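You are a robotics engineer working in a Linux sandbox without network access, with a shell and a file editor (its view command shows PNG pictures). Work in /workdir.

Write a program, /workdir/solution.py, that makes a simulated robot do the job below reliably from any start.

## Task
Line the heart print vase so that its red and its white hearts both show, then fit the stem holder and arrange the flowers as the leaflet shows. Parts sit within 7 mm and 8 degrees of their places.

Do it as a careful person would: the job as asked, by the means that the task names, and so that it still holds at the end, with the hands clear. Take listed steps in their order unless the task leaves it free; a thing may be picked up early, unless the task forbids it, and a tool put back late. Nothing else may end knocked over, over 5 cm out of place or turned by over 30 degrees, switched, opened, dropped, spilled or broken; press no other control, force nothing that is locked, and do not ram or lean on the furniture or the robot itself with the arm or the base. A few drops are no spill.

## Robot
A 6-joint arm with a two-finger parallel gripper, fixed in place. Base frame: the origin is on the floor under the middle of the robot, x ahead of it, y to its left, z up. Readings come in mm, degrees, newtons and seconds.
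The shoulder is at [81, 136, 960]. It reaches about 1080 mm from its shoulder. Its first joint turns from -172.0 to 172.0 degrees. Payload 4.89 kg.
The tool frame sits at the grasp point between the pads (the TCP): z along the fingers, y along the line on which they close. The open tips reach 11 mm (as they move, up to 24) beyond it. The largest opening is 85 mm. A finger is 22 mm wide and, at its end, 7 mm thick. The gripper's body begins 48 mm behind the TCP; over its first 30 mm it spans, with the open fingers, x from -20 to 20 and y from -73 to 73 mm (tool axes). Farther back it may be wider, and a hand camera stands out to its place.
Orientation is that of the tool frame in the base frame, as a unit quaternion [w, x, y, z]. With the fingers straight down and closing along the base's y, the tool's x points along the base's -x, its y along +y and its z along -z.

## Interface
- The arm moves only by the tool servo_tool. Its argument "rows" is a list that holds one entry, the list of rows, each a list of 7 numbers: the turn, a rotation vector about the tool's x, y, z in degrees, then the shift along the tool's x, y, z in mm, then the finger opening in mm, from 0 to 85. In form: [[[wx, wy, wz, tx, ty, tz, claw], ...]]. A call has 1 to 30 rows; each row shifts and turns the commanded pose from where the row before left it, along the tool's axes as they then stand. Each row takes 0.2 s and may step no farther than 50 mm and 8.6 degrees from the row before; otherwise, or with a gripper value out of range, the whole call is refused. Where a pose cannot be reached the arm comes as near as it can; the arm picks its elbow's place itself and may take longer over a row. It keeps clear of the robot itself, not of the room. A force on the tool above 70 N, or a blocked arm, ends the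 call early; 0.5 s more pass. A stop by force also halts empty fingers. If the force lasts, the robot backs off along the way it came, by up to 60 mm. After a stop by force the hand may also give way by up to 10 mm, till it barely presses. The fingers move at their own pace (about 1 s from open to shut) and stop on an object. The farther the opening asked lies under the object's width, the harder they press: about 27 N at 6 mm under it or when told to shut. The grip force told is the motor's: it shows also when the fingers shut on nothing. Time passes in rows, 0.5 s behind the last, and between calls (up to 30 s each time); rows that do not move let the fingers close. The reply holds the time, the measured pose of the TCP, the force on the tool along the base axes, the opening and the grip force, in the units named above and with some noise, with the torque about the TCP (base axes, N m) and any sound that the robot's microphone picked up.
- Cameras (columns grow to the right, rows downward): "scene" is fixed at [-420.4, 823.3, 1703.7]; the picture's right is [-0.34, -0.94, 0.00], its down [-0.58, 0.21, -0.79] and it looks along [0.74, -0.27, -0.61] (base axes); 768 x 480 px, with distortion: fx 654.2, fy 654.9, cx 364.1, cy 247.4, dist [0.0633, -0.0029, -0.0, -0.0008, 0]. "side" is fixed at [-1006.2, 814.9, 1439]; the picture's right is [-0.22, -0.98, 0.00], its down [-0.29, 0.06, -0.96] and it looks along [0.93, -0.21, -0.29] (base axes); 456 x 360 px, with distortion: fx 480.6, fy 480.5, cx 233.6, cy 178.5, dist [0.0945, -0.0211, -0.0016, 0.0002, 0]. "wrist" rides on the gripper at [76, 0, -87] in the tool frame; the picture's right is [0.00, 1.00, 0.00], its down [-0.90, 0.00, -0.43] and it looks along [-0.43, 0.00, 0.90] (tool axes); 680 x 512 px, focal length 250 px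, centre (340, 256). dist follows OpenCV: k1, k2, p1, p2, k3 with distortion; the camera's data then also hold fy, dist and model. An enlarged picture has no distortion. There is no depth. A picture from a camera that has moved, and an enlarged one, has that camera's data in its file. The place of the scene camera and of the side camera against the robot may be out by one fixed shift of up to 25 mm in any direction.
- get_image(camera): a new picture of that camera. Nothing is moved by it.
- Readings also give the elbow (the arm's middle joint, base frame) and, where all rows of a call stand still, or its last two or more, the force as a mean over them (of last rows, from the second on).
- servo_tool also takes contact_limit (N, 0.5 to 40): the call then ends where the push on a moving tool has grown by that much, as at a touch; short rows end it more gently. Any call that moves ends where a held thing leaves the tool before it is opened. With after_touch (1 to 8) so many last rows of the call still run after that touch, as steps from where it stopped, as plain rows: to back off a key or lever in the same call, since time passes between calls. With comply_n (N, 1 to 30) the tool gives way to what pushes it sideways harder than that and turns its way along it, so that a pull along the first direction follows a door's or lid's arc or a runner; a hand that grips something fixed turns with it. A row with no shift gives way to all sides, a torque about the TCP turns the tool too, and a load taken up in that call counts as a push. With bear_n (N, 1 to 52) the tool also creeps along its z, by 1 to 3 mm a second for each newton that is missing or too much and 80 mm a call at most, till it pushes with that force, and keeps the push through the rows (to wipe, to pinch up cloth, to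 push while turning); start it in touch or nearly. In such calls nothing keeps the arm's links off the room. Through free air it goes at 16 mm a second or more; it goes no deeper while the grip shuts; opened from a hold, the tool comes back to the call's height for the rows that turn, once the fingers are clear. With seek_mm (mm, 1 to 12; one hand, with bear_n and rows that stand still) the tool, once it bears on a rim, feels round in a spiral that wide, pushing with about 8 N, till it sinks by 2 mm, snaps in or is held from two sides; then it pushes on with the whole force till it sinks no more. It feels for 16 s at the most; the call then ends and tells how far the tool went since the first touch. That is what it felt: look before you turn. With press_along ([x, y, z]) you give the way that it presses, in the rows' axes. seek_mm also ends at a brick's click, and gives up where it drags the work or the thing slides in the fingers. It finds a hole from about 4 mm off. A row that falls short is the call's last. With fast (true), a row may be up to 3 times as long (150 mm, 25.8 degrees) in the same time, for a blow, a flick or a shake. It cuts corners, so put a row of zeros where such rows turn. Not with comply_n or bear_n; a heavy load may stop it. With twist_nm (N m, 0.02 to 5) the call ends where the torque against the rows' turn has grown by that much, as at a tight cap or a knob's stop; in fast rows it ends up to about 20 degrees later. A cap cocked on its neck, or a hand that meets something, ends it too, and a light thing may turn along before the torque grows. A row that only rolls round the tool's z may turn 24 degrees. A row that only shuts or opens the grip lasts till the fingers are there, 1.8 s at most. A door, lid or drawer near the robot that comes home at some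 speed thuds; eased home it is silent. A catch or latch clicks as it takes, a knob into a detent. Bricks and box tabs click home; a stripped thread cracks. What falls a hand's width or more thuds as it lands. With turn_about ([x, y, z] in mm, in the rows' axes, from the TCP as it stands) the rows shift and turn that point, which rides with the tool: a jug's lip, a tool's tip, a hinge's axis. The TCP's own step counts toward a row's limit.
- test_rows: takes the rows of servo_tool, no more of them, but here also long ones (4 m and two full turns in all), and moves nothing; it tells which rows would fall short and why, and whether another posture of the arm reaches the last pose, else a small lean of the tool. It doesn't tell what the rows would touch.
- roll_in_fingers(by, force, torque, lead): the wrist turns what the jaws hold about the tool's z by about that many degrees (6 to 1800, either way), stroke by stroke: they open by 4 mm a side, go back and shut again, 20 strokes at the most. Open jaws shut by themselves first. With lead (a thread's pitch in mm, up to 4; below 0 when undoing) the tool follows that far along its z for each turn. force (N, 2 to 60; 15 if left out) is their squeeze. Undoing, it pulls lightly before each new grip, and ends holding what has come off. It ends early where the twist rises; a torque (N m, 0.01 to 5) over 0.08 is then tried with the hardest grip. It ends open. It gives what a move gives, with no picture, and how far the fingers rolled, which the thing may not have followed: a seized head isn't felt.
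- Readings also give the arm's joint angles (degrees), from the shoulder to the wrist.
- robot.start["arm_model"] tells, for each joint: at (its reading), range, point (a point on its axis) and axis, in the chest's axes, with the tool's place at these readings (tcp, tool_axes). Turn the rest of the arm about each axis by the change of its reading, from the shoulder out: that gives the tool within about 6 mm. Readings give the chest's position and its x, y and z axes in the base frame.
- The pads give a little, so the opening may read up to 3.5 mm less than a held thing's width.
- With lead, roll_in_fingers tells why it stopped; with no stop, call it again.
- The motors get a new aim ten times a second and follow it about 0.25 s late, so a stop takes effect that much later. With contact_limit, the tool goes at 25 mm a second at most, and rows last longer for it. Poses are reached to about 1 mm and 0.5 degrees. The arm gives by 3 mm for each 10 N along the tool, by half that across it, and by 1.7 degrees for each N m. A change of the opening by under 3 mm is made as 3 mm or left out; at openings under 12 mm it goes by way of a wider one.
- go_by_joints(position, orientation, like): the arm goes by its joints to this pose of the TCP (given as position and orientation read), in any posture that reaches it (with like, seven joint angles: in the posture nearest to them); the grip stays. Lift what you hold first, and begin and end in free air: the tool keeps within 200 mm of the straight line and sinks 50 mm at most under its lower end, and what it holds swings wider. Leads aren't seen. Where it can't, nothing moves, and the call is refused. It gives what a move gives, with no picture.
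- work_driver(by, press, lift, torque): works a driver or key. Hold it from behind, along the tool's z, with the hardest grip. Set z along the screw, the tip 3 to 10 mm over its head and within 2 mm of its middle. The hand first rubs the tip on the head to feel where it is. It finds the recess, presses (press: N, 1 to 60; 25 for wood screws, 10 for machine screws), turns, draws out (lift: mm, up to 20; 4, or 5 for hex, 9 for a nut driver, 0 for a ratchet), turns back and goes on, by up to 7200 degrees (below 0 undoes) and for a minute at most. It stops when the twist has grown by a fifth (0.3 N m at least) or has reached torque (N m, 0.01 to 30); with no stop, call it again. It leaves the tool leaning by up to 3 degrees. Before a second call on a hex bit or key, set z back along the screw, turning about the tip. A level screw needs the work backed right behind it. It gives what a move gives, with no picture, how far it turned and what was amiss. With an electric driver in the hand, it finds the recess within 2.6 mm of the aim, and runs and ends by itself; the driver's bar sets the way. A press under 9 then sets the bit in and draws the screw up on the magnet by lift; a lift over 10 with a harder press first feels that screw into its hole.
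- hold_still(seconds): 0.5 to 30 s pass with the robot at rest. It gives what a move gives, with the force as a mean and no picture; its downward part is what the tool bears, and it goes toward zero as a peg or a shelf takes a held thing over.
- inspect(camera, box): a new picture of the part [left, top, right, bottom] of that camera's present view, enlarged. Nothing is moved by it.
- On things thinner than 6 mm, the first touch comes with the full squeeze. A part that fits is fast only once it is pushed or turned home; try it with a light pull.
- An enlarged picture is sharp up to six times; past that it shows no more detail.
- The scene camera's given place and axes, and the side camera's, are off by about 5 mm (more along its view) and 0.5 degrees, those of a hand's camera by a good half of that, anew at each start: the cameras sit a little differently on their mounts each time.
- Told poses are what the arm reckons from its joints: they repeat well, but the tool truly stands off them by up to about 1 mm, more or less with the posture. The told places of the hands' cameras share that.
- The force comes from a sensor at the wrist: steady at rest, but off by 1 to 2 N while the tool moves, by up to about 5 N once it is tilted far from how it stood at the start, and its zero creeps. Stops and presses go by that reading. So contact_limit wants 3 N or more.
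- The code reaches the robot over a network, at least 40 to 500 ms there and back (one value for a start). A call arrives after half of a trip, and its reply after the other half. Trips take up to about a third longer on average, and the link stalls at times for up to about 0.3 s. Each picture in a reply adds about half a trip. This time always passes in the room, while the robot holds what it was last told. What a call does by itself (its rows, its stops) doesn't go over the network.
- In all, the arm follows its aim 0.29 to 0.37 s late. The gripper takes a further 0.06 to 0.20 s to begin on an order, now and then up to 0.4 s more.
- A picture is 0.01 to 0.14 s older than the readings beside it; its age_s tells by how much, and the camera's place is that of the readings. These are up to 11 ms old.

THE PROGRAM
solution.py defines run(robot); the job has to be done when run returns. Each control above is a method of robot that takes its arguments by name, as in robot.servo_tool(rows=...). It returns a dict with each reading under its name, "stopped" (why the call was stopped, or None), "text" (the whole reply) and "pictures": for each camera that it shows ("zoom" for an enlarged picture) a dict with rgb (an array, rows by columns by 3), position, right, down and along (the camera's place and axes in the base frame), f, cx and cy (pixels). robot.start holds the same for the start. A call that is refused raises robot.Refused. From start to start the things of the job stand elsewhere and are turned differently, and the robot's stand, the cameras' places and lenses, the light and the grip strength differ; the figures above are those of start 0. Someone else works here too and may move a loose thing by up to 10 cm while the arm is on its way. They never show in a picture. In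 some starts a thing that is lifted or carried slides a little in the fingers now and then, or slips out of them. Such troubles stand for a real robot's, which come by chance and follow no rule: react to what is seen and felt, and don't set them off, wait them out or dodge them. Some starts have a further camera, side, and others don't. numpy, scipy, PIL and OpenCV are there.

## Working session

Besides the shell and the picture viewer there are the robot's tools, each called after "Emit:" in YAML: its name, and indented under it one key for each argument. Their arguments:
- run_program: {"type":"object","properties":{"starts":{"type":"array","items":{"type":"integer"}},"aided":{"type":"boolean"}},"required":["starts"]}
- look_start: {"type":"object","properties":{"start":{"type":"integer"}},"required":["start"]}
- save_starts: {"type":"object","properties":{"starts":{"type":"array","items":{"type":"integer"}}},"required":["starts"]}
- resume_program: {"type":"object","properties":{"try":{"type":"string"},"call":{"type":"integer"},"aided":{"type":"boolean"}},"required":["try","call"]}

Start 0 reads:
clock: 0.0
position: [628.1, 46.1, 1115.1]
orientation: [0.001, 0.001, 1.0, 0.0]
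force: [0.0, 0.0, 0.0]
torque: [0.0, 0.0, 0.0]
finger_gap: 85.2
finger_force: 0.0
joint angles: [-8.9, 8.5, 0.0, 84.9, 93.5, 90.0, -8.9]
elbow: [122.9, -2.9, 1380.0]
chest position: [0.0, 0.0, 960.1]
chest axes: [[1.0, 0.0, 0.0], [0.0, 1.0, 0.0], [0.0, 0.0, 1.0]]
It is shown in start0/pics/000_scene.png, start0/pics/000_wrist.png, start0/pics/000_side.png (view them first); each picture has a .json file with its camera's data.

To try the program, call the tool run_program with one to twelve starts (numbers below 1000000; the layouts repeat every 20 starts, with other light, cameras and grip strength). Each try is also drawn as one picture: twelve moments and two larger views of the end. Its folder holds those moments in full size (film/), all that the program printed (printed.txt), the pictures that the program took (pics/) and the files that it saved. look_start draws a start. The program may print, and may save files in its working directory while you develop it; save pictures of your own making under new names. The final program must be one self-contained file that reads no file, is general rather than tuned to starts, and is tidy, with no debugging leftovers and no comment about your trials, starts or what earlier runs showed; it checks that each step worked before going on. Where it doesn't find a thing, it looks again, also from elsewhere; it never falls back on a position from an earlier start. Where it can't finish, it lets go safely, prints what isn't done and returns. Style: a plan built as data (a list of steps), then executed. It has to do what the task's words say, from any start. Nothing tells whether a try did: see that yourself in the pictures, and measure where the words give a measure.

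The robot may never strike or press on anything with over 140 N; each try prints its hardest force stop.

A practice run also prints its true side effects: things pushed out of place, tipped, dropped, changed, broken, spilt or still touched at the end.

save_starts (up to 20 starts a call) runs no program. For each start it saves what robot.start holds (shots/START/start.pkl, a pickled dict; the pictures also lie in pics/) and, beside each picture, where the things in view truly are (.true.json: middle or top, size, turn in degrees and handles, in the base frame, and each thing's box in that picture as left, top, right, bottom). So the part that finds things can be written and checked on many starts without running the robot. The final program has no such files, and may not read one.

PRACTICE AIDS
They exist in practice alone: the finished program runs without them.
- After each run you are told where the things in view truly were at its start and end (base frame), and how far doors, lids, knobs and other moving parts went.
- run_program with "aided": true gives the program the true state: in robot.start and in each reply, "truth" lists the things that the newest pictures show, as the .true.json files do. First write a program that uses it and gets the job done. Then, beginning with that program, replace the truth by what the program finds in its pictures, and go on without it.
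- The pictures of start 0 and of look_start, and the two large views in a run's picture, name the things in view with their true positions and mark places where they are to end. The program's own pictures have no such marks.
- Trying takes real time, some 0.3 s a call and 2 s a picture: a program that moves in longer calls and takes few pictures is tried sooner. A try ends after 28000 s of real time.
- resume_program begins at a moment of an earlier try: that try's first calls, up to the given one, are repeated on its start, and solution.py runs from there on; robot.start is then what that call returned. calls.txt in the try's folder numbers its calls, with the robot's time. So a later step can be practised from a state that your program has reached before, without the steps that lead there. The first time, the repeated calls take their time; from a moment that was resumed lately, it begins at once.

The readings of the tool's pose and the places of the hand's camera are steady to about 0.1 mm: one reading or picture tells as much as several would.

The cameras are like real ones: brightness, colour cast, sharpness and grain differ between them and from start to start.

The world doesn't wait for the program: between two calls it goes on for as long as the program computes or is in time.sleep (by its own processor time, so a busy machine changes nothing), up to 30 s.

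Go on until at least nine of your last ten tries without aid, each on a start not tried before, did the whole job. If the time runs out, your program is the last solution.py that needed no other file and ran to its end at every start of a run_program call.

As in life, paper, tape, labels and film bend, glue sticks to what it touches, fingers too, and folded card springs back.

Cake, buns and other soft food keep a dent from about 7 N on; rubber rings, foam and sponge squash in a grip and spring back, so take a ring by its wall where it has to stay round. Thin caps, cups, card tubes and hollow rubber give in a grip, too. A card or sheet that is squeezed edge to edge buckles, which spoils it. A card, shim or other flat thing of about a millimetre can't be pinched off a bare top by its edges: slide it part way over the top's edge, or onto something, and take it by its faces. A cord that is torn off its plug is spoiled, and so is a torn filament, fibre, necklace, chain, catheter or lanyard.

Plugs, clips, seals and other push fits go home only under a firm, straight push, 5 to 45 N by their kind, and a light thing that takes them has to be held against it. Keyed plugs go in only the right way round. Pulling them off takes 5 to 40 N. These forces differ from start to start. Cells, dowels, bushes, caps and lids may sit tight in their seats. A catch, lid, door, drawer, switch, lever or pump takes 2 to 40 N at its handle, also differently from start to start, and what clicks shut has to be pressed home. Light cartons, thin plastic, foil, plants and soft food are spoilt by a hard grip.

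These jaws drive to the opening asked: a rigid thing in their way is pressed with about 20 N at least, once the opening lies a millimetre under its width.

```bash
cd /workdir; ls -laR . | head -50; cat start0/pics/*.json; nproc; free -g; python3 -c "import cv2, scipy, numpy; print(cv2.__version__, scipy.__version__, numpy.__version__)"
```

```text
.:
total 16
drwxr-xr-x  4 agent agent 4096 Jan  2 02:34 .
drwxr-xr-x 22 root  root  4096 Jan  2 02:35 ..
drwxr-xr-x  2 agent agent 4096 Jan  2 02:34 pics
drwxr-xr-x  3 agent agent 4096 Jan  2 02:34 start0

./pics:
total 8
drwxr-xr-x 2 agent agent 4096 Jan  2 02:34 .
drwxr-xr-x 4 agent agent 4096 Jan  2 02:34 ..

./start0:
total 12
drwxr-xr-x 3 agent agent 4096 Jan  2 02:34 .
drwxr-xr-x 4 agent agent 4096 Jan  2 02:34 ..
drwxr-xr-x 2 agent agent 4096 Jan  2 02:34 pics

./start0/pics:
total 1280
drwxr-xr-x 2 agent agent   4096 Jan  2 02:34 .
drwxr-xr-x 3 agent agent   4096 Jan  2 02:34 ..
-rw-r--r-- 1 agent agent    275 Jan  1  1970 000_scene.json
-rw-r--r-- 1 agent agent 549383 Jan  1  1970 000_scene.png
-rw-r--r-- 1 agent agent    277 Jan  1  1970 000_side.json
-rw-r--r-- 1 agent agent 254369 Jan  1  1970 000_side.png
-rw-r--r-- 1 agent agent    193 Jan  1  1970 000_wrist.json
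-rw-r--r-- 1 agent agent 475746 Jan  1  1970 000_wrist.png
{"position": [-420.4, 823.3, 1703.7], "right": [-0.3425, -0.9395, 0.0], "down": [-0.5765, 0.2102, -0.7896], "along": [0.7419, -0.2705, -0.6136], "f": 654.2, "cx": 364.1, "cy": 247.4, "fy": 654.9, "dist": [0.0633, -0.0029, -0.0, -0.0008, 0], "model": "radial", "age_s": 0.112}{"position": [-1006.2, 814.9, 1439.0], "right": [-0.2168, -0.9762, 0.0], "down": [-0.2851, 0.0633, -0.9564], "along": [0.9337, -0.2074, -0.292], "f": 480.6, "cx": 233.6, "cy": 178.5, "fy": 480.5, "dist": [0.0945, -0.0211, -0.0016, 0.0002, 0], "model": "radial", "age_s": 0.118}{"position": [551.1, 46.4, 1201.8], "right": [0.0012, 1.0, 0.0001], "down": [0.9018, -0.0011, 0.4321], "along": [0.4321, -0.0004, -0.9018], "f": 249.6, "cx": 340.0, "cy": 256.0, "age_s": 0.095}2
               total        used        free      shared  buff/cache   available
Mem:               3           0           3           0           0           3
Swap:              0           0           0
4.12.0 1.16.1 2.3.5
```

View /workdir/start0/pics/000_scene.png

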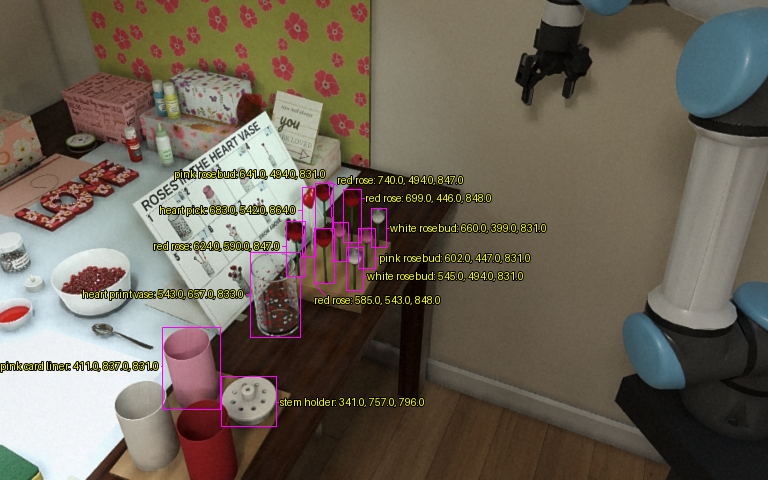

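View /workdir/start0/pics/000_wrist.png

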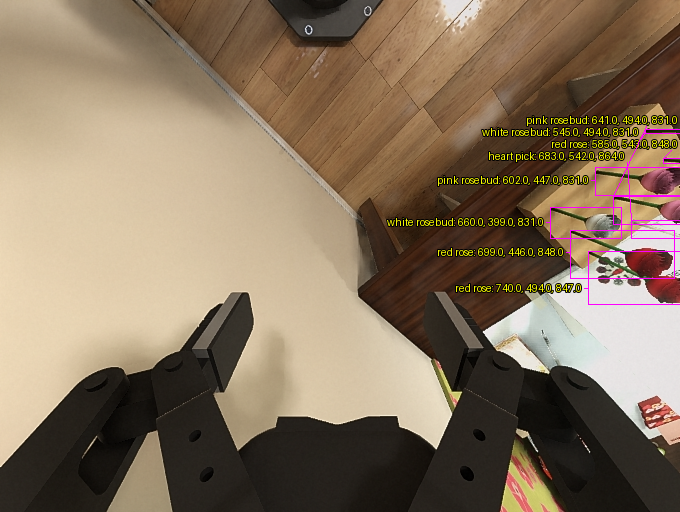

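View /workdir/start0/pics/000_side.png

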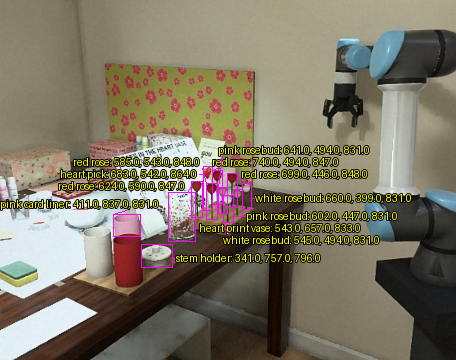

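Emit:
save_starts:
  starts: [0,1,2,3,4,5,6,7,8,9,10,11,12,13,14,15,16,17,18,19]

```text
shots/0: start.pkl, pics/000_scene.true.json, pics/000_wrist.true.json, pics/000_side.true.json
shots/1: start.pkl, pics/000_scene.true.json, pics/000_wrist.true.json, pics/000_side.true.json
shots/2: start.pkl, pics/000_scene.true.json, pics/000_wrist.true.json, pics/000_side.true.json
shots/3: start.pkl, pics/000_scene.true.json, pics/000_wrist.true.json, pics/000_side.true.json
shots/4: start.pkl, pics/000_scene.true.json, pics/000_wrist.true.json, pics/000_side.true.json
shots/5: start.pkl, pics/000_scene.true.json, pics/000_wrist.true.json, pics/000_side.true.json
shots/6: start.pkl, pics/000_scene.true.json, pics/000_wrist.true.json, pics/000_side.true.json
shots/7: start.pkl, pics/000_scene.true.json, pics/000_wrist.true.json, pics/000_side.true.json
shots/8: start.pkl, pics/000_scene.true.json, pics/000_wrist.true.json, pics/000_side.true.json
shots/9: start.pkl, pics/000_scene.true.json, pics/000_wrist.true.json, pics/000_side.true.json
shots/10: start.pkl, pics/000_scene.true.json, pics/000_wrist.true.json, pics/000_side.true.json
shots/11: start.pkl, pics/000_scene.true.json, pics/000_wrist.true.json, pics/000_side.true.json
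shots/12: start.pkl, pics/000_scene.true.json, pics/000_wrist.true.json, pics/000_side.true.json
shots/13: start.pkl, pics/000_scene.true.json, pics/000_wrist.true.json, pics/000_side.true.json
shots/14: start.pkl, pics/000_scene.true.json, pics/000_wrist.true.json, pics/000_side.true.json
shots/15: start.pkl, pics/000_scene.true.json, pics/000_wrist.true.json, pics/000_side.true.json
shots/16: start.pkl, pics/000_scene.true.json, pics/000_wrist.true.json, pics/000_side.true.json
shots/17: start.pkl, pics/000_scene.true.json, pics/000_wrist.true.json, pics/000_side.true.json
shots/18: start.pkl, pics/000_scene.true.json, pics/000_wrist.true.json, pics/000_side.true.json
shots/19: start.pkl, pics/000_scene.true.json, pics/000_wrist.true.json, pics/000_side.true.json
```

```bash
cd /workdir; ls -R shots/0; cat shots/0/pics/000_scene.true.json; echo; python3 -c "
import pickle
s=pickle.load(open('shots/0/start.pkl','rb'))
for k,v in s.items():
    if k=='pictures':
        for c,p in v.items(): print(c,{kk:(vv.shape if kk=='rgb' else vv) for kk,vv in p.items()})
    else: print(k,repr(v))
"
```

```text
shots/0:
pics
start.pkl

shots/0/pics:
000_scene.json
000_scene.png
000_scene.true.json
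000_side.json
000_side.png
000_side.true.json
000_wrist.json
000_wrist.png
000_wrist.true.json
{"time_s": 0.0, "things": [{"name": "heart print vase", "centre": [543.0, 657.0, 833.0], "size": [85.0, 85.0, 146.0], "yaw": 38.0, "tilt": 0, "foot_top_z": [760.0, 905.0], "box": [250, 252, 300, 337]}, {"name": "pink card liner", "centre": [411.0, 837.0, 831.0], "size": [75.0, 75.0, 127.0], "yaw": -41.0, "tilt": 0, "foot_top_z": [768.0, 895.0], "box": [162, 327, 220, 409]}, {"name": "stem holder", "centre": [341.0, 757.0, 796.0], "size": [92.0, 92.0, 56.0], "yaw": -41.0, "tilt": 0, "foot_top_z": [768.0, 824.0], "box": [221, 376, 276, 426]}, {"name": "heart pick", "centre": [683.0, 542.0, 864.0], "size": [50.0, 18.0, 201.0], "yaw": -40.0, "tilt": 1, "foot_top_z": [763.0, 965.0], "box": [302, 187, 315, 256]}, {"name": "red rose", "centre": [624.0, 590.0, 847.0], "size": [38.0, 37.0, 169.0], "yaw": -40.0, "tilt": 0, "foot_top_z": [763.0, 932.0], "box": [286, 221, 305, 276]}, {"name": "white rosebud", "centre": [545.0, 494.0, 831.0], "size": [31.0, 30.0, 135.0], "yaw": -40.0, "tilt": 1, "foot_top_z": [763.0, 898.0], "box": [346, 247, 363, 290]}, {"name": "red rose", "centre": [740.0, 494.0, 847.0], "size": [38.0, 37.0, 169.0], "yaw": -40.0, "tilt": 0, "foot_top_z": [763.0, 932.0], "box": [315, 183, 333, 228]}, {"name": "pink rosebud", "centre": [602.0, 447.0, 831.0], "size": [31.0, 30.0, 135.0], "yaw": -40.0, "tilt": 0, "foot_top_z": [763.0, 898.0], "box": [358, 228, 375, 268]}, {"name": "red rose", "centre": [585.0, 543.0, 848.0], "size": [38.0, 37.0, 169.0], "yaw": -40.0, "tilt": 1, "foot_top_z": [763.0, 932.0], "box": [314, 228, 334, 283]}, {"name": "white rosebud", "centre": [660.0, 399.0, 831.0], "size": [31.0, 30.0, 135.0], "yaw": -40.0, "tilt": 0, "foot_top_z": [763.0, 898.0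], "box": [371, 208, 386, 247]}, {"name": "red rose", "centre": [699.0, 446.0, 848.0], "size": [38.0, 37.0, 169.0], "yaw": -40.0, "tilt": 1, "foot_top_z": [763.0, 932.0], "box": [343, 189, 361, 242]}, {"name": "pink rosebud", "centre": [641.0, 494.0, 831.0], "size": [31.0, 30.0, 135.0], "yaw": -40.0, "tilt": 1, "foot_top_z": [763.0, 898.0], "box": [332, 222, 348, 261]}]}
stopped None
text 'clock: 0.0\nposition: [628.1, 46.1, 1115.1]\norientation: [0.001, 0.001, 1.0, 0.0]\nforce: [0.0, 0.0, 0.0]\ntorque: [0.0, 0.0, 0.0]\nfinger_gap: 85.2\nfinger_force: 0.0\njoint angles: [-8.9, 8.5, 0.0, 84.9, 93.5, 90.0, -8.9]\nelbow: [122.9, -2.9, 1380.0]\nchest position: [0.0, 0.0, 960.1]\nchest axes: [[1.0, 0.0, 0.0], [0.0, 1.0, 0.0], [0.0, 0.0, 1.0]]'
clock 0.0
position [628.1, 46.1, 1115.1]
orientation [0.001, 0.001, 1.0, 0.0]
force [0.0, 0.0, 0.0]
torque [0.0, 0.0, 0.0]
finger_gap 85.2
finger_force 0.0
joint angles [-8.9, 8.5, 0.0, 84.9, 93.5, 90.0, -8.9]
elbow [122.9, -2.9, 1380.0]
chest position [0.0, 0.0, 960.1]
chest axes [[1.0, 0.0, 0.0], [0.0, 1.0, 0.0], [0.0, 0.0, 1.0]]
scene {'position': array([-420.4,  823.3, 1703.7]), 'right': array([-0.3425, -0.9395,  0.    ]), 'down': array([-0.5765,  0.2102, -0.7896]), 'along': array([ 0.7419, -0.2705, -0.6136]), 'f': 654.2, 'cx': 364.1, 'cy': 247.4, 'fy': 654.9, 'dist': array([ 0.0633, -0.0029, -0.    , -0.0008,  0.    ]), 'model': 'radial', 'age_s': 0.112, 'rgb': (480, 768, 3)}
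wrist {'position': array([ 551.1,   46.4, 1201.8]), 'right': array([1.2e-03, 1.0e+00, 1.0e-04]), 'down': array([ 0.9018, -0.0011,  0.4321]), 'along': array([ 4.321e-01, -4.000e-04, -9.018e-01]), 'f': 249.6, 'cx': 340.0, 'cy': 256.0, 'age_s': 0.095, 'rgb': (512, 680, 3)}
side {'position': array([-1006.2,   814.9,  1439. ]), 'right': array([-0.2168, -0.9762,  0.    ]), 'down': array([-0.2851,  0.0633, -0.9564]), 'along': array([ 0.9337, -0.2074, -0.292 ]), 'f': 480.6, 'cx': 233.6, 'cy': 178.5, 'fy': 480.5, 'dist': array([ 0.0945, -0.0211, -0.0016,  0.0002,  0.    ]), 'model': 'radial', 'age_s': 0.118, 'rgb': (360, 456, 3)}
arm_model {'at': [-8.95, 8.46, 0.0, 84.95, 93.46, 89.98, -8.88], 'range': [[-170.0, 170.0], [-95.0, 112.0], [0.0, 0.0], [2.0, 164.0], [-66.0, 273.0], [-170.0, 170.0], [-175.0, 175.0]], 'point': [[60.0, 0.0, 0.0], [81.5, 136.3, 0.0], [81.5, 136.3, 0.0], [122.8, -2.8, 420.4], [509.4, -63.7, 397.1], [529.1, 61.8, 397.1], [628.0, 46.3, 297.2]], 'axis': [[0.0, 0.0, 1.0], [0.1555, 0.9878, 0.0], [0.0, 0.0, 0.0], [0.1555, 0.9878, 0.0], [-0.1555, -0.9878, 0.0], [-0.9878, 0.1555, -0.001], [0.001, 0.0002, -1.0]], 'slides': [False, False, False, False, False, False, False], 'tcp': [628.2, 46.3, 155.2], 'tool_axes': [[-1.0, 0.0013, -0.001], [0.0013, 1.0, 0.0002], [0.001, 0.0002, -1.0]]}
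```

```bash
cd /workdir; mkdir -p v; python3 -c "
import pickle,numpy as np,cv2
ims=[]
for i in range(20):
    s=pickle.load(open(f'shots/{i}/start.pkl','rb'))
    p=s['pictures']['scene']
    im=p['rgb'][:,:,::-1].copy()
    print(i,im.shape,p['position'],p['along'],p['f'],s['position'],s['orientation'],s['chest_position'] if 'chest_position' in s else '',list(s['pictures']))
    im=cv2.resize(im,(768,480))
    cv2.putText(im,str(i),(5,25),0,1,(0,255,255),2)
    ims.append(im)
for k in range(5):
    g=ims[4*k:4*k+4]
    cv2.imwrite(f'v/m{k}.png',np.vstack([np.hstack(g[:2]),np.hstack(g[2:])]))
"
```

```text
0 (480, 768, 3) [-420.4  823.3 1703.7] [ 0.7419 -0.2705 -0.6136] 654.2 [628.1, 46.1, 1115.1] [0.001, 0.001, 1.0, 0.0]  ['scene', 'wrist', 'side']
1 (480, 768, 3) [-173.6  861.8 1442.7] [ 0.7287 -0.3924 -0.5612] 528.2 [444.1, 193.0, 1120.8] [0.0, 0.0, 1.0, 0.0]  ['scene', 'wrist', 'side']
2 (480, 768, 3) [ 828.4 1042.5 1531.7] [-0.3971 -0.6249 -0.6722] 567.0 [207.5, 510.7, 1198.9] [0.0, -0.001, 1.0, 0.0]  ['scene', 'wrist', 'side']
3 (480, 768, 3) [ 592.    65.6 1653.4] [-0.0784  0.5681 -0.8192] 651.6 [294.8, 478.2, 1125.7] [0.0, 0.0, 1.0, 0.0]  ['scene', 'wrist', 'side']
4 (480, 768, 3) [-593.2  782.9 1562.5] [ 0.8483 -0.228  -0.4779] 654.2 [407.8, 173.0, 1097.7] [0.001, 0.0, 1.0, 0.0]  ['scene', 'wrist', 'side']
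5 (480, 768, 3) [-175.7  836.6 1498.2] [ 0.7036 -0.3721 -0.6054] 538.4 [445.8, 111.4, 1154.9] [0.0, -0.002, 1.0, 0.001]  ['scene', 'wrist', 'side']
6 (480, 768, 3) [1110.9  700.7 1418.7] [-0.7684 -0.2101 -0.6045] 503.0 [84.5, 560.4, 1122.1] [0.0, -0.001, 1.0, 0.0]  ['scene', 'wrist', 'side']
7 (480, 768, 3) [-332.1  695.4 1859.8] [ 0.6579 -0.188  -0.7293] 654.2 [592.1, 69.1, 1120.5] [0.0, 0.0, 1.0, 0.0]  ['scene', 'wrist', 'side']
8 (480, 768, 3) [ 555.9   26.8 1625.8] [-0.0305  0.6114 -0.7907] 654.2 [297.8, 477.8, 1134.5] [0.0, 0.0, 1.0, 0.0]  ['scene', 'wrist', 'side']
9 (480, 768, 3) [-123.4  790.9 1636.4] [ 0.606  -0.3164 -0.7298] 512.3 [81.0, 467.0, 1198.3] [0.0, 0.0, 1.0, 0.0]  ['scene', 'wrist', 'side']
10 (480, 768, 3) [-764.7  675.9 2010.3] [ 0.7603 -0.1359 -0.6352] 654.2 [595.7, 78.8, 1178.9] [0.0, -0.001, 1.0, 0.0]  ['scene', 'wrist', 'side']
11 (480, 768, 3) [ -57.8  748.1 1660.6] [ 0.5951 -0.2433 -0.7659] 527.2 [49.0, 558.2, 1152.2] [0.0, 0.0, 1.0, 0.0]  ['scene', 'wrist', 'side']
12 (480, 768, 3) [-606.1  653.8 2174.5] [ 0.6749 -0.1353 -0.7254] 654.2 [558.7, 50.0, 1162.2] [0.001, 0.0, 1.0, 0.0]  ['scene', 'wrist', 'side']
13 (480, 768, 3) [ 437.8 -145.5 1983.6] [ 0.0644  0.5523 -0.8311] 654.2 [152.8, 425.5, 1179.4] [0.0, 0.0, 1.0, 0.0]  ['scene', 'wrist', 'side']
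14 (480, 768, 3) [-343.6  764.5 1869.6] [ 0.6558 -0.2264 -0.7202] 654.2 [426.9, 195.5, 1160.6] [-0.001, -0.002, 1.0, 0.0]  ['scene', 'wrist', 'side']
15 (480, 768, 3) [ -83.5  703.9 1651.6] [ 0.6237 -0.2123 -0.7523] 533.6 [113.0, 472.5, 1129.2] [0.0, 0.0, 1.0, 0.0]  ['scene', 'wrist', 'side']
16 (480, 768, 3) [-199.2  581.5 1571.3] [ 0.7433 -0.1391 -0.6543] 572.3 [472.0, 85.0, 1163.2] [0.0, -0.001, 1.0, 0.0]  ['scene', 'wrist', 'side']
17 (480, 768, 3) [-114.1  705.3 1597.3] [ 0.6478 -0.2043 -0.7339] 470.7 [566.1, 167.1, 1141.0] [0.0, -0.001, 1.0, 0.0]  ['scene', 'wrist', 'side']
18 (480, 768, 3) [ -48.1  557.6 1655.2] [ 0.6149 -0.1162 -0.78  ] 517.5 [638.9, 49.6, 1120.1] [0.0, 0.0, 1.0, 0.0]  ['scene', 'wrist', 'side']
19 (480, 768, 3) [-172.   551.7 1577.9] [ 0.7493 -0.0417 -0.6609] 597.3 [386.1, 243.4, 1118.4] [0.001, 0.0, 1.0, 0.001]  ['scene', 'wrist', 'side']
```

View /workdir/v/m0.png

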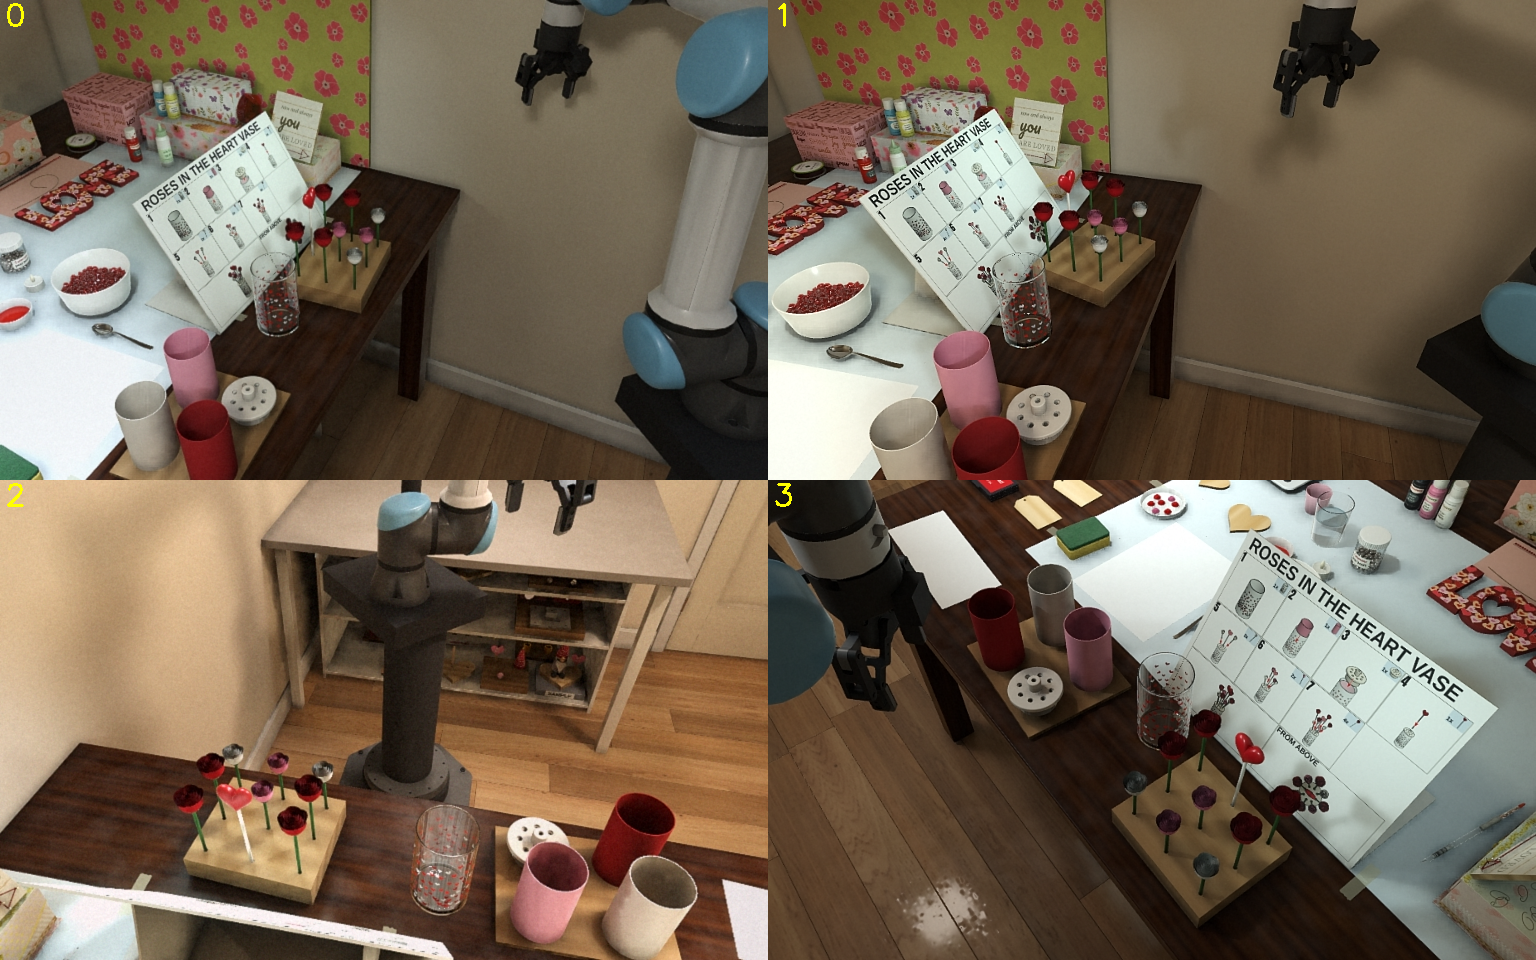

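View /workdir/v/m1.png

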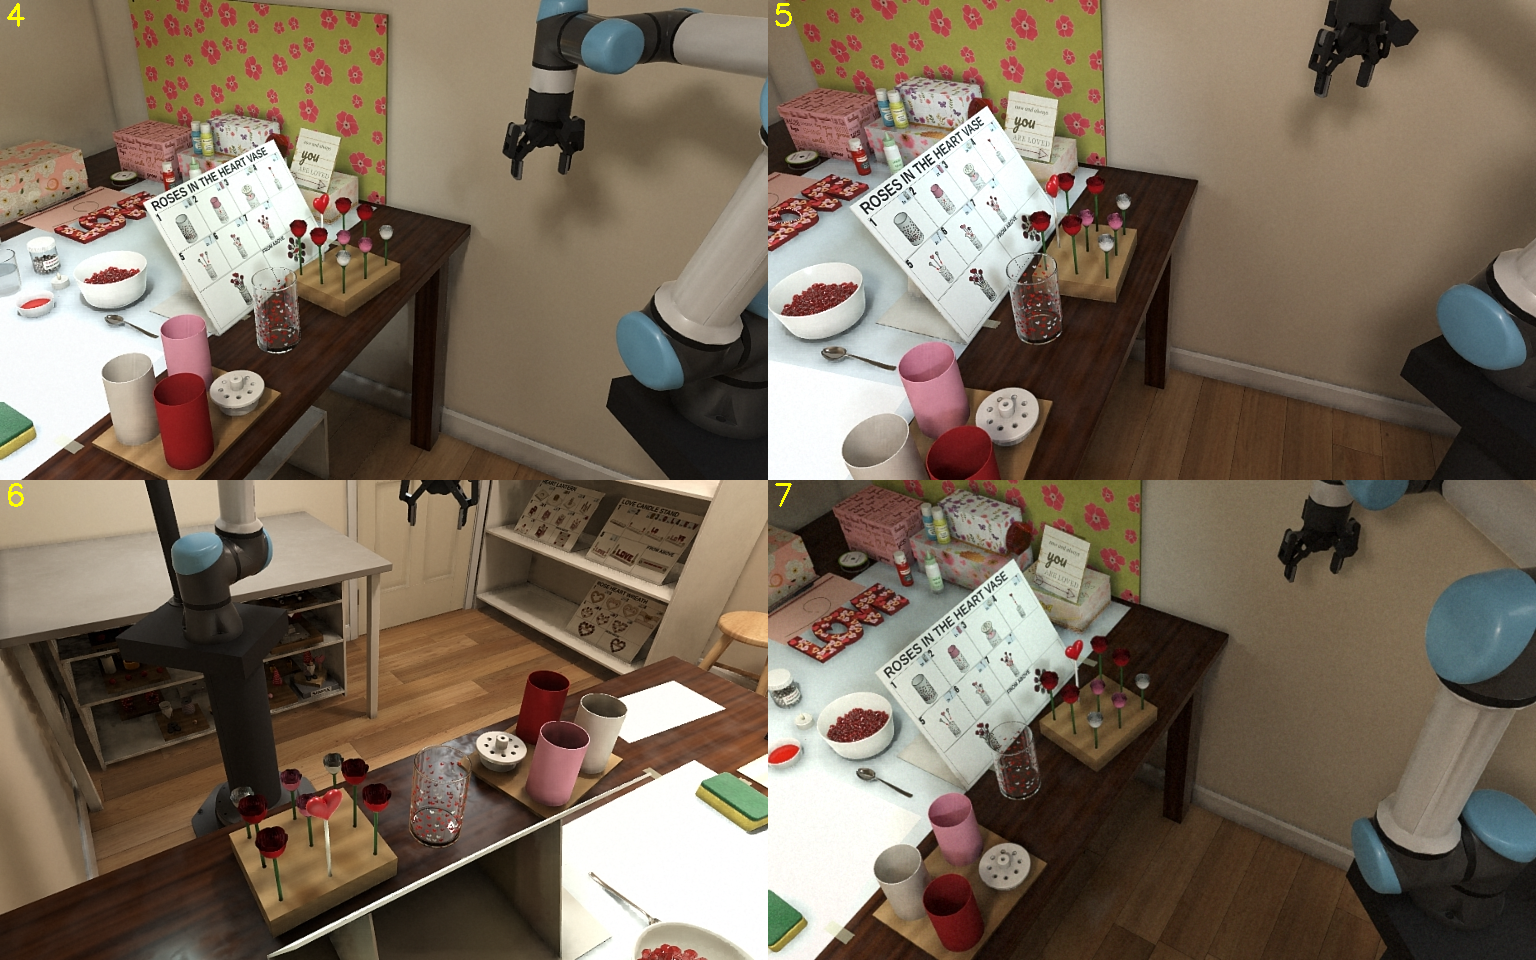

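View /workdir/v/m2.png

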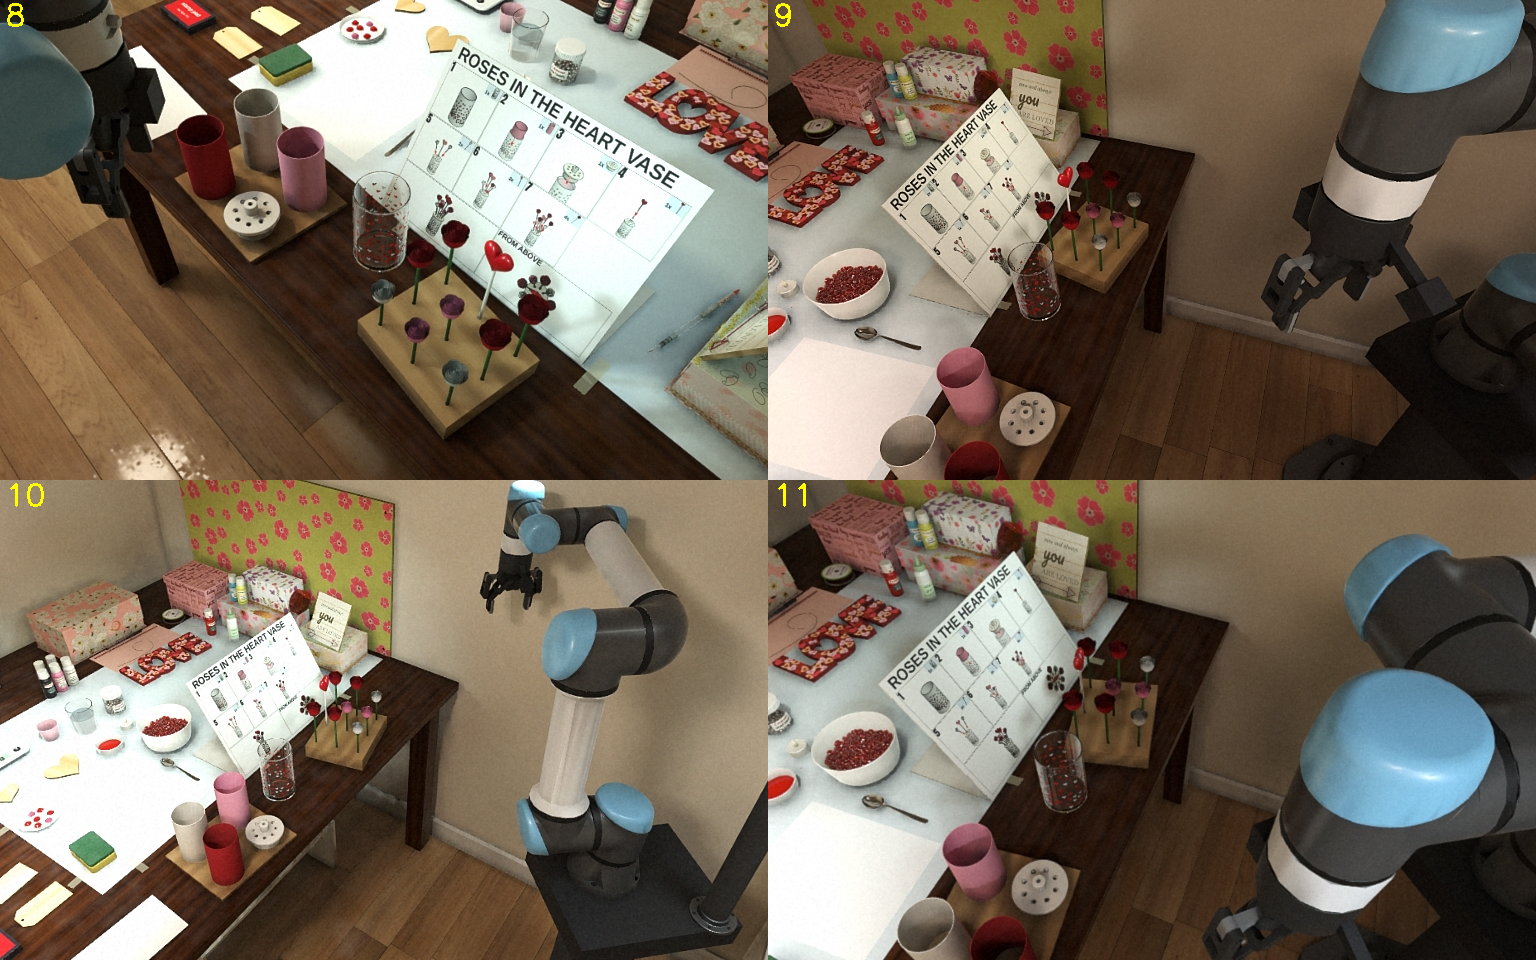

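```bash
cd /workdir; python3 -c "
import json,pickle,numpy as np
for i in range(20):
    T={}
    L=None
    for c in ['scene','side','wrist']:
        t=json.load(open(f'shots/{i}/pics/000_{c}.true.json'))['things']
        for x in t: T[(x['name'],tuple(x['centre']))]=x
    print(i,len(T),' | '.join(f\"{n.split()[-1]} {int(c[0])},{int(c[1])},{int(c[2])} y{int(x['yaw'])}\" for (n,c),x in T.items() if n in('heart print vase','pink card liner','stem holder','heart pick')), set(n for n,c in T)-{'heart print vase','pink card liner','stem holder','heart pick','red rose','pink rosebud','white rosebud'})
"
cat > solution.py <<'E'
def run(robot):
    robot.inspect(camera='scene', box=[380,30,720,370])
    robot.inspect(camera='scene', box=[430,50,570,180])
    robot.inspect(camera='scene', box=[540,130,690,260])
    robot.inspect(camera='scene', box=[400,120,520,250])
    robot.inspect(camera='scene', box=[480,170,620,330])
    robot.inspect(camera='scene', box=[160,80,350,260])
    robot.inspect(camera='scene', box=[340,200,570,440])
E
```

```text
0 12 vase 543,657,833 y38 | liner 411,837,831 y-41 | holder 341,757,796 y-41 | pick 683,542,864 y-40 set()
1 12 vase 535,692,833 y30 | liner 404,818,831 y-45 | holder 329,743,796 y-45 | pick 709,531,864 y-60 set()
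2 12 vase 485,710,833 y29 | liner 396,821,831 y-42 | holder 325,742,796 y-42 | pick 707,539,864 y-48 set()
3 13 vase 560,692,833 y44 | liner 424,788,831 y-49 | holder 344,719,796 y-49 | pick 680,545,864 y-46 {'red card liner'}
4 12 vase 479,668,833 y56 | liner 383,839,831 y-44 | holder 309,763,796 y-44 | pick 704,527,864 y-54 set()
5 12 vase 532,653,833 y39 | liner 416,849,831 y-38 | holder 350,766,796 y-38 | pick 703,546,864 y-40 set()
6 13 vase 537,662,833 y27 | liner 401,841,831 y-33 | holder 343,752,796 y-33 | pick 699,535,864 y-44 {'red card liner'}
7 12 vase 528,686,833 y50 | liner 400,814,831 y-48 | holder 322,743,796 y-48 | pick 694,522,864 y-57 set()
8 13 vase 554,676,833 y59 | liner 421,787,831 y-48 | holder 343,716,796 y-48 | pick 705,533,864 y-52 {'red card liner'}
9 12 vase 552,660,833 y51 | liner 388,834,831 y-49 | holder 308,765,796 y-49 | pick 697,527,864 y-56 set()
10 12 vase 481,692,833 y22 | liner 394,807,831 y-49 | holder 314,737,796 y-49 | pick 677,539,864 y-31 set()
11 12 vase 517,645,833 y43 | liner 401,827,831 y-37 | holder 337,742,796 y-37 | pick 675,549,864 y-30 set()
12 12 vase 499,663,833 y21 | liner 433,815,831 y-36 | holder 371,729,796 y-36 | pick 700,546,864 y-37 set()
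13 12 vase 494,669,833 y51 | liner 360,860,831 y-43 | holder 287,783,796 y-43 | pick 695,543,864 y-48 set()
14 12 vase 498,699,833 y32 | liner 396,812,831 y-45 | holder 322,736,796 y-45 | pick 709,535,864 y-50 set()
15 12 vase 528,676,833 y13 | liner 404,817,831 y-41 | holder 335,737,796 y-41 | pick 683,544,864 y-44 set()
16 12 vase 503,707,833 y46 | liner 414,843,831 y-39 | holder 347,761,796 y-39 | pick 689,534,864 y-41 set()
17 12 vase 479,688,833 y24 | liner 377,841,831 y-58 | holder 287,785,796 y-58 | pick 699,544,864 y-50 set()
18 12 vase 520,639,833 y44 | liner 402,822,831 y-41 | holder 333,742,796 y-41 | pick 693,559,864 y-45 set()
19 12 vase 503,702,833 y71 | liner 422,839,831 y-44 | holder 349,762,796 y-44 | pick 680,538,864 y-42 set()
```

Emit:
run_program:
  starts: [8]
  aided: true

```text
start 8: the program ran to its end; ended at 4 s after 7 calls; force stops 0; side effects: none; picture: runs/002_start8/film.png
truly, at the start (base frame, mm): heart print vase middle [554.0, 676.0, 833.0], turned 59.0 degrees; pink card liner middle [421.0, 787.0, 831.0], turned -48.0 degrees; stem holder middle [343.0, 716.0, 796.0], turned -48.0 degrees; heart pick middle [705.0, 533.0, 864.0], turned -52.0 degrees; red rose middle [657.0, 592.0, 847.0], turned -52.0 degrees; white rosebud middle [560.0, 515.0, 831.0], turned -52.0 degrees; red rose middle [750.0, 475.0, 847.0], turned -52.0 degrees; pink rosebud middle [606.0, 456.0, 830.0], turned -52.0 degrees; red rose middle [609.0, 555.0, 848.0], turned -52.0 degrees; white rosebud middle [653.0, 398.0, 830.0], turned -52.0 degrees; red rose middle [700.0, 436.0, 848.0], turned -52.0 degrees; pink rosebud middle [654.0, 495.0, 831.0], turned -52.0 degrees; red card liner middle [258.0, 806.0, 831.0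], turned -48.0 degrees
truly, at the end (base frame, mm): heart print vase middle [554.0, 676.0, 833.0], turned 59.0 degrees; pink card liner middle [421.0, 787.0, 831.0], turned -48.0 degrees; stem holder middle [343.0, 716.0, 796.0], turned -48.0 degrees; heart pick middle [705.0, 533.0, 864.0], turned -52.0 degrees; red rose middle [657.0, 592.0, 847.0], turned -52.0 degrees; white rosebud middle [560.0, 515.0, 831.0], turned -52.0 degrees; red rose middle [750.0, 475.0, 847.0], turned -52.0 degrees; pink rosebud middle [606.0, 456.0, 830.0], turned -52.0 degrees; red rose middle [609.0, 555.0, 848.0], turned -52.0 degrees; white rosebud middle [653.0, 398.0, 830.0], turned -52.0 degrees; red rose middle [700.0, 436.0, 848.0], turned -52.0 degrees; pink rosebud middle [654.0, 495.0, 831.0], turned -52.0 degrees; red card liner middle [258.0, 806.0, 831.0], turned -48.0 degrees
```

```bash
cd /workdir; ls -R runs/002_start8; cat runs/002_start8/calls.txt; cat runs/002_start8/pics/001*.json; python3 -c "
import cv2,glob
for f in sorted(glob.glob('runs/002_start8/pics/*.png')): print(f,cv2.imread(f).shape)"
```

```text
runs/002_start8:
calls.txt
film
film.png
pics
printed.txt
solution.py

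runs/002_start8/film:
00_0s.png
01_0s.png
02_0s.png
03_0s.png
04_0s.png
05_0s.png
06_4s.png
07_4s.png
08_4s.png
09_4s.png
10_4s.png
11_4s.png

runs/002_start8/pics:
000_scene.json
000_scene.png
000_side.json
000_side.png
000_wrist.json
000_wrist.png
001_zoom.json
001_zoom.png
002_zoom.json
002_zoom.png
003_zoom.json
003_zoom.png
004_zoom.json
004_zoom.png
005_zoom.json
005_zoom.png
006_zoom.json
006_zoom.png
007_zoom.json
007_zoom.png
1 0.3 s inspect
2 0.9 s inspect
3 1.6 s inspect
4 2.2 s inspect
5 2.8 s inspect
6 3.5 s inspect
7 4.1 s inspect
{"position": [555.9, 26.8, 1625.8], "right": [0.9988, 0.0499, 0.0], "down": [0.0394, -0.7897, -0.6122], "along": [-0.0305, 0.6114, -0.7907], "f": 929.4, "cx": 205.0, "cy": 306.3, "age_s": 0.053}runs/002_start8/pics/000_scene.png (480, 768, 3)
runs/002_start8/pics/000_side.png (360, 456, 3)
runs/002_start8/pics/000_wrist.png (512, 680, 3)
runs/002_start8/pics/001_zoom.png (480, 768, 3)
runs/002_start8/pics/002_zoom.png (480, 768, 3)
runs/002_start8/pics/003_zoom.png (480, 768, 3)
runs/002_start8/pics/004_zoom.png (480, 768, 3)
runs/002_start8/pics/005_zoom.png (480, 768, 3)
runs/002_start8/pics/006_zoom.png (480, 768, 3)
runs/002_start8/pics/007_zoom.png (480, 768, 3)
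```

View /workdir/runs/002_start8/film.png

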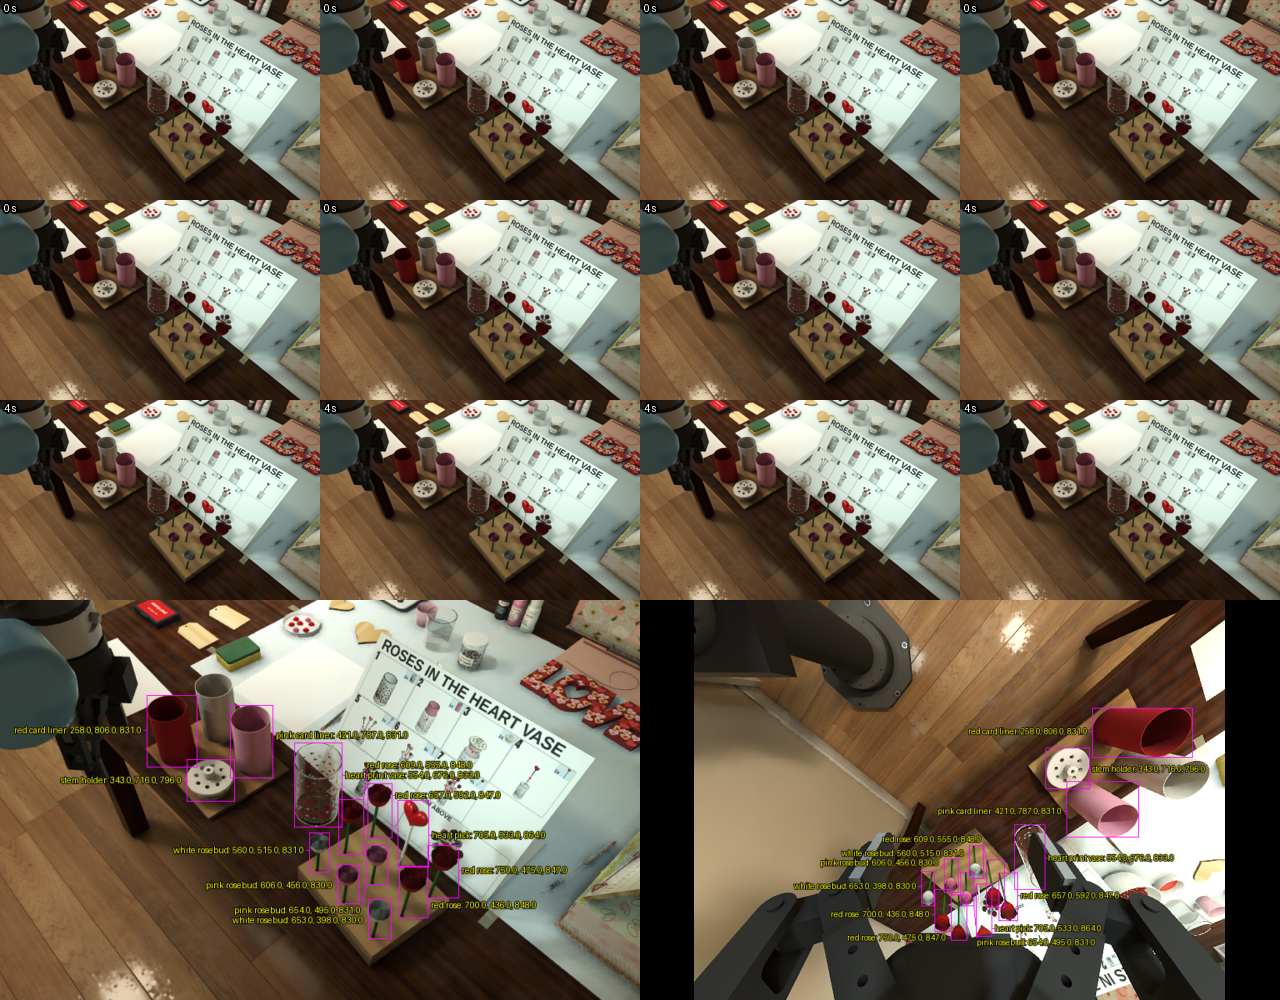

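```bash
cd /workdir; python3 -c "
import cv2,numpy as np
g=[cv2.imread(f'runs/002_start8/pics/00{i}_zoom.png') for i in (2,3,4,5,6,7)]
cv2.imwrite('v/a.png',np.vstack([np.hstack(g[:2]),np.hstack(g[2:4]),np.hstack(g[4:])]))"
```

```text
(no output)
```

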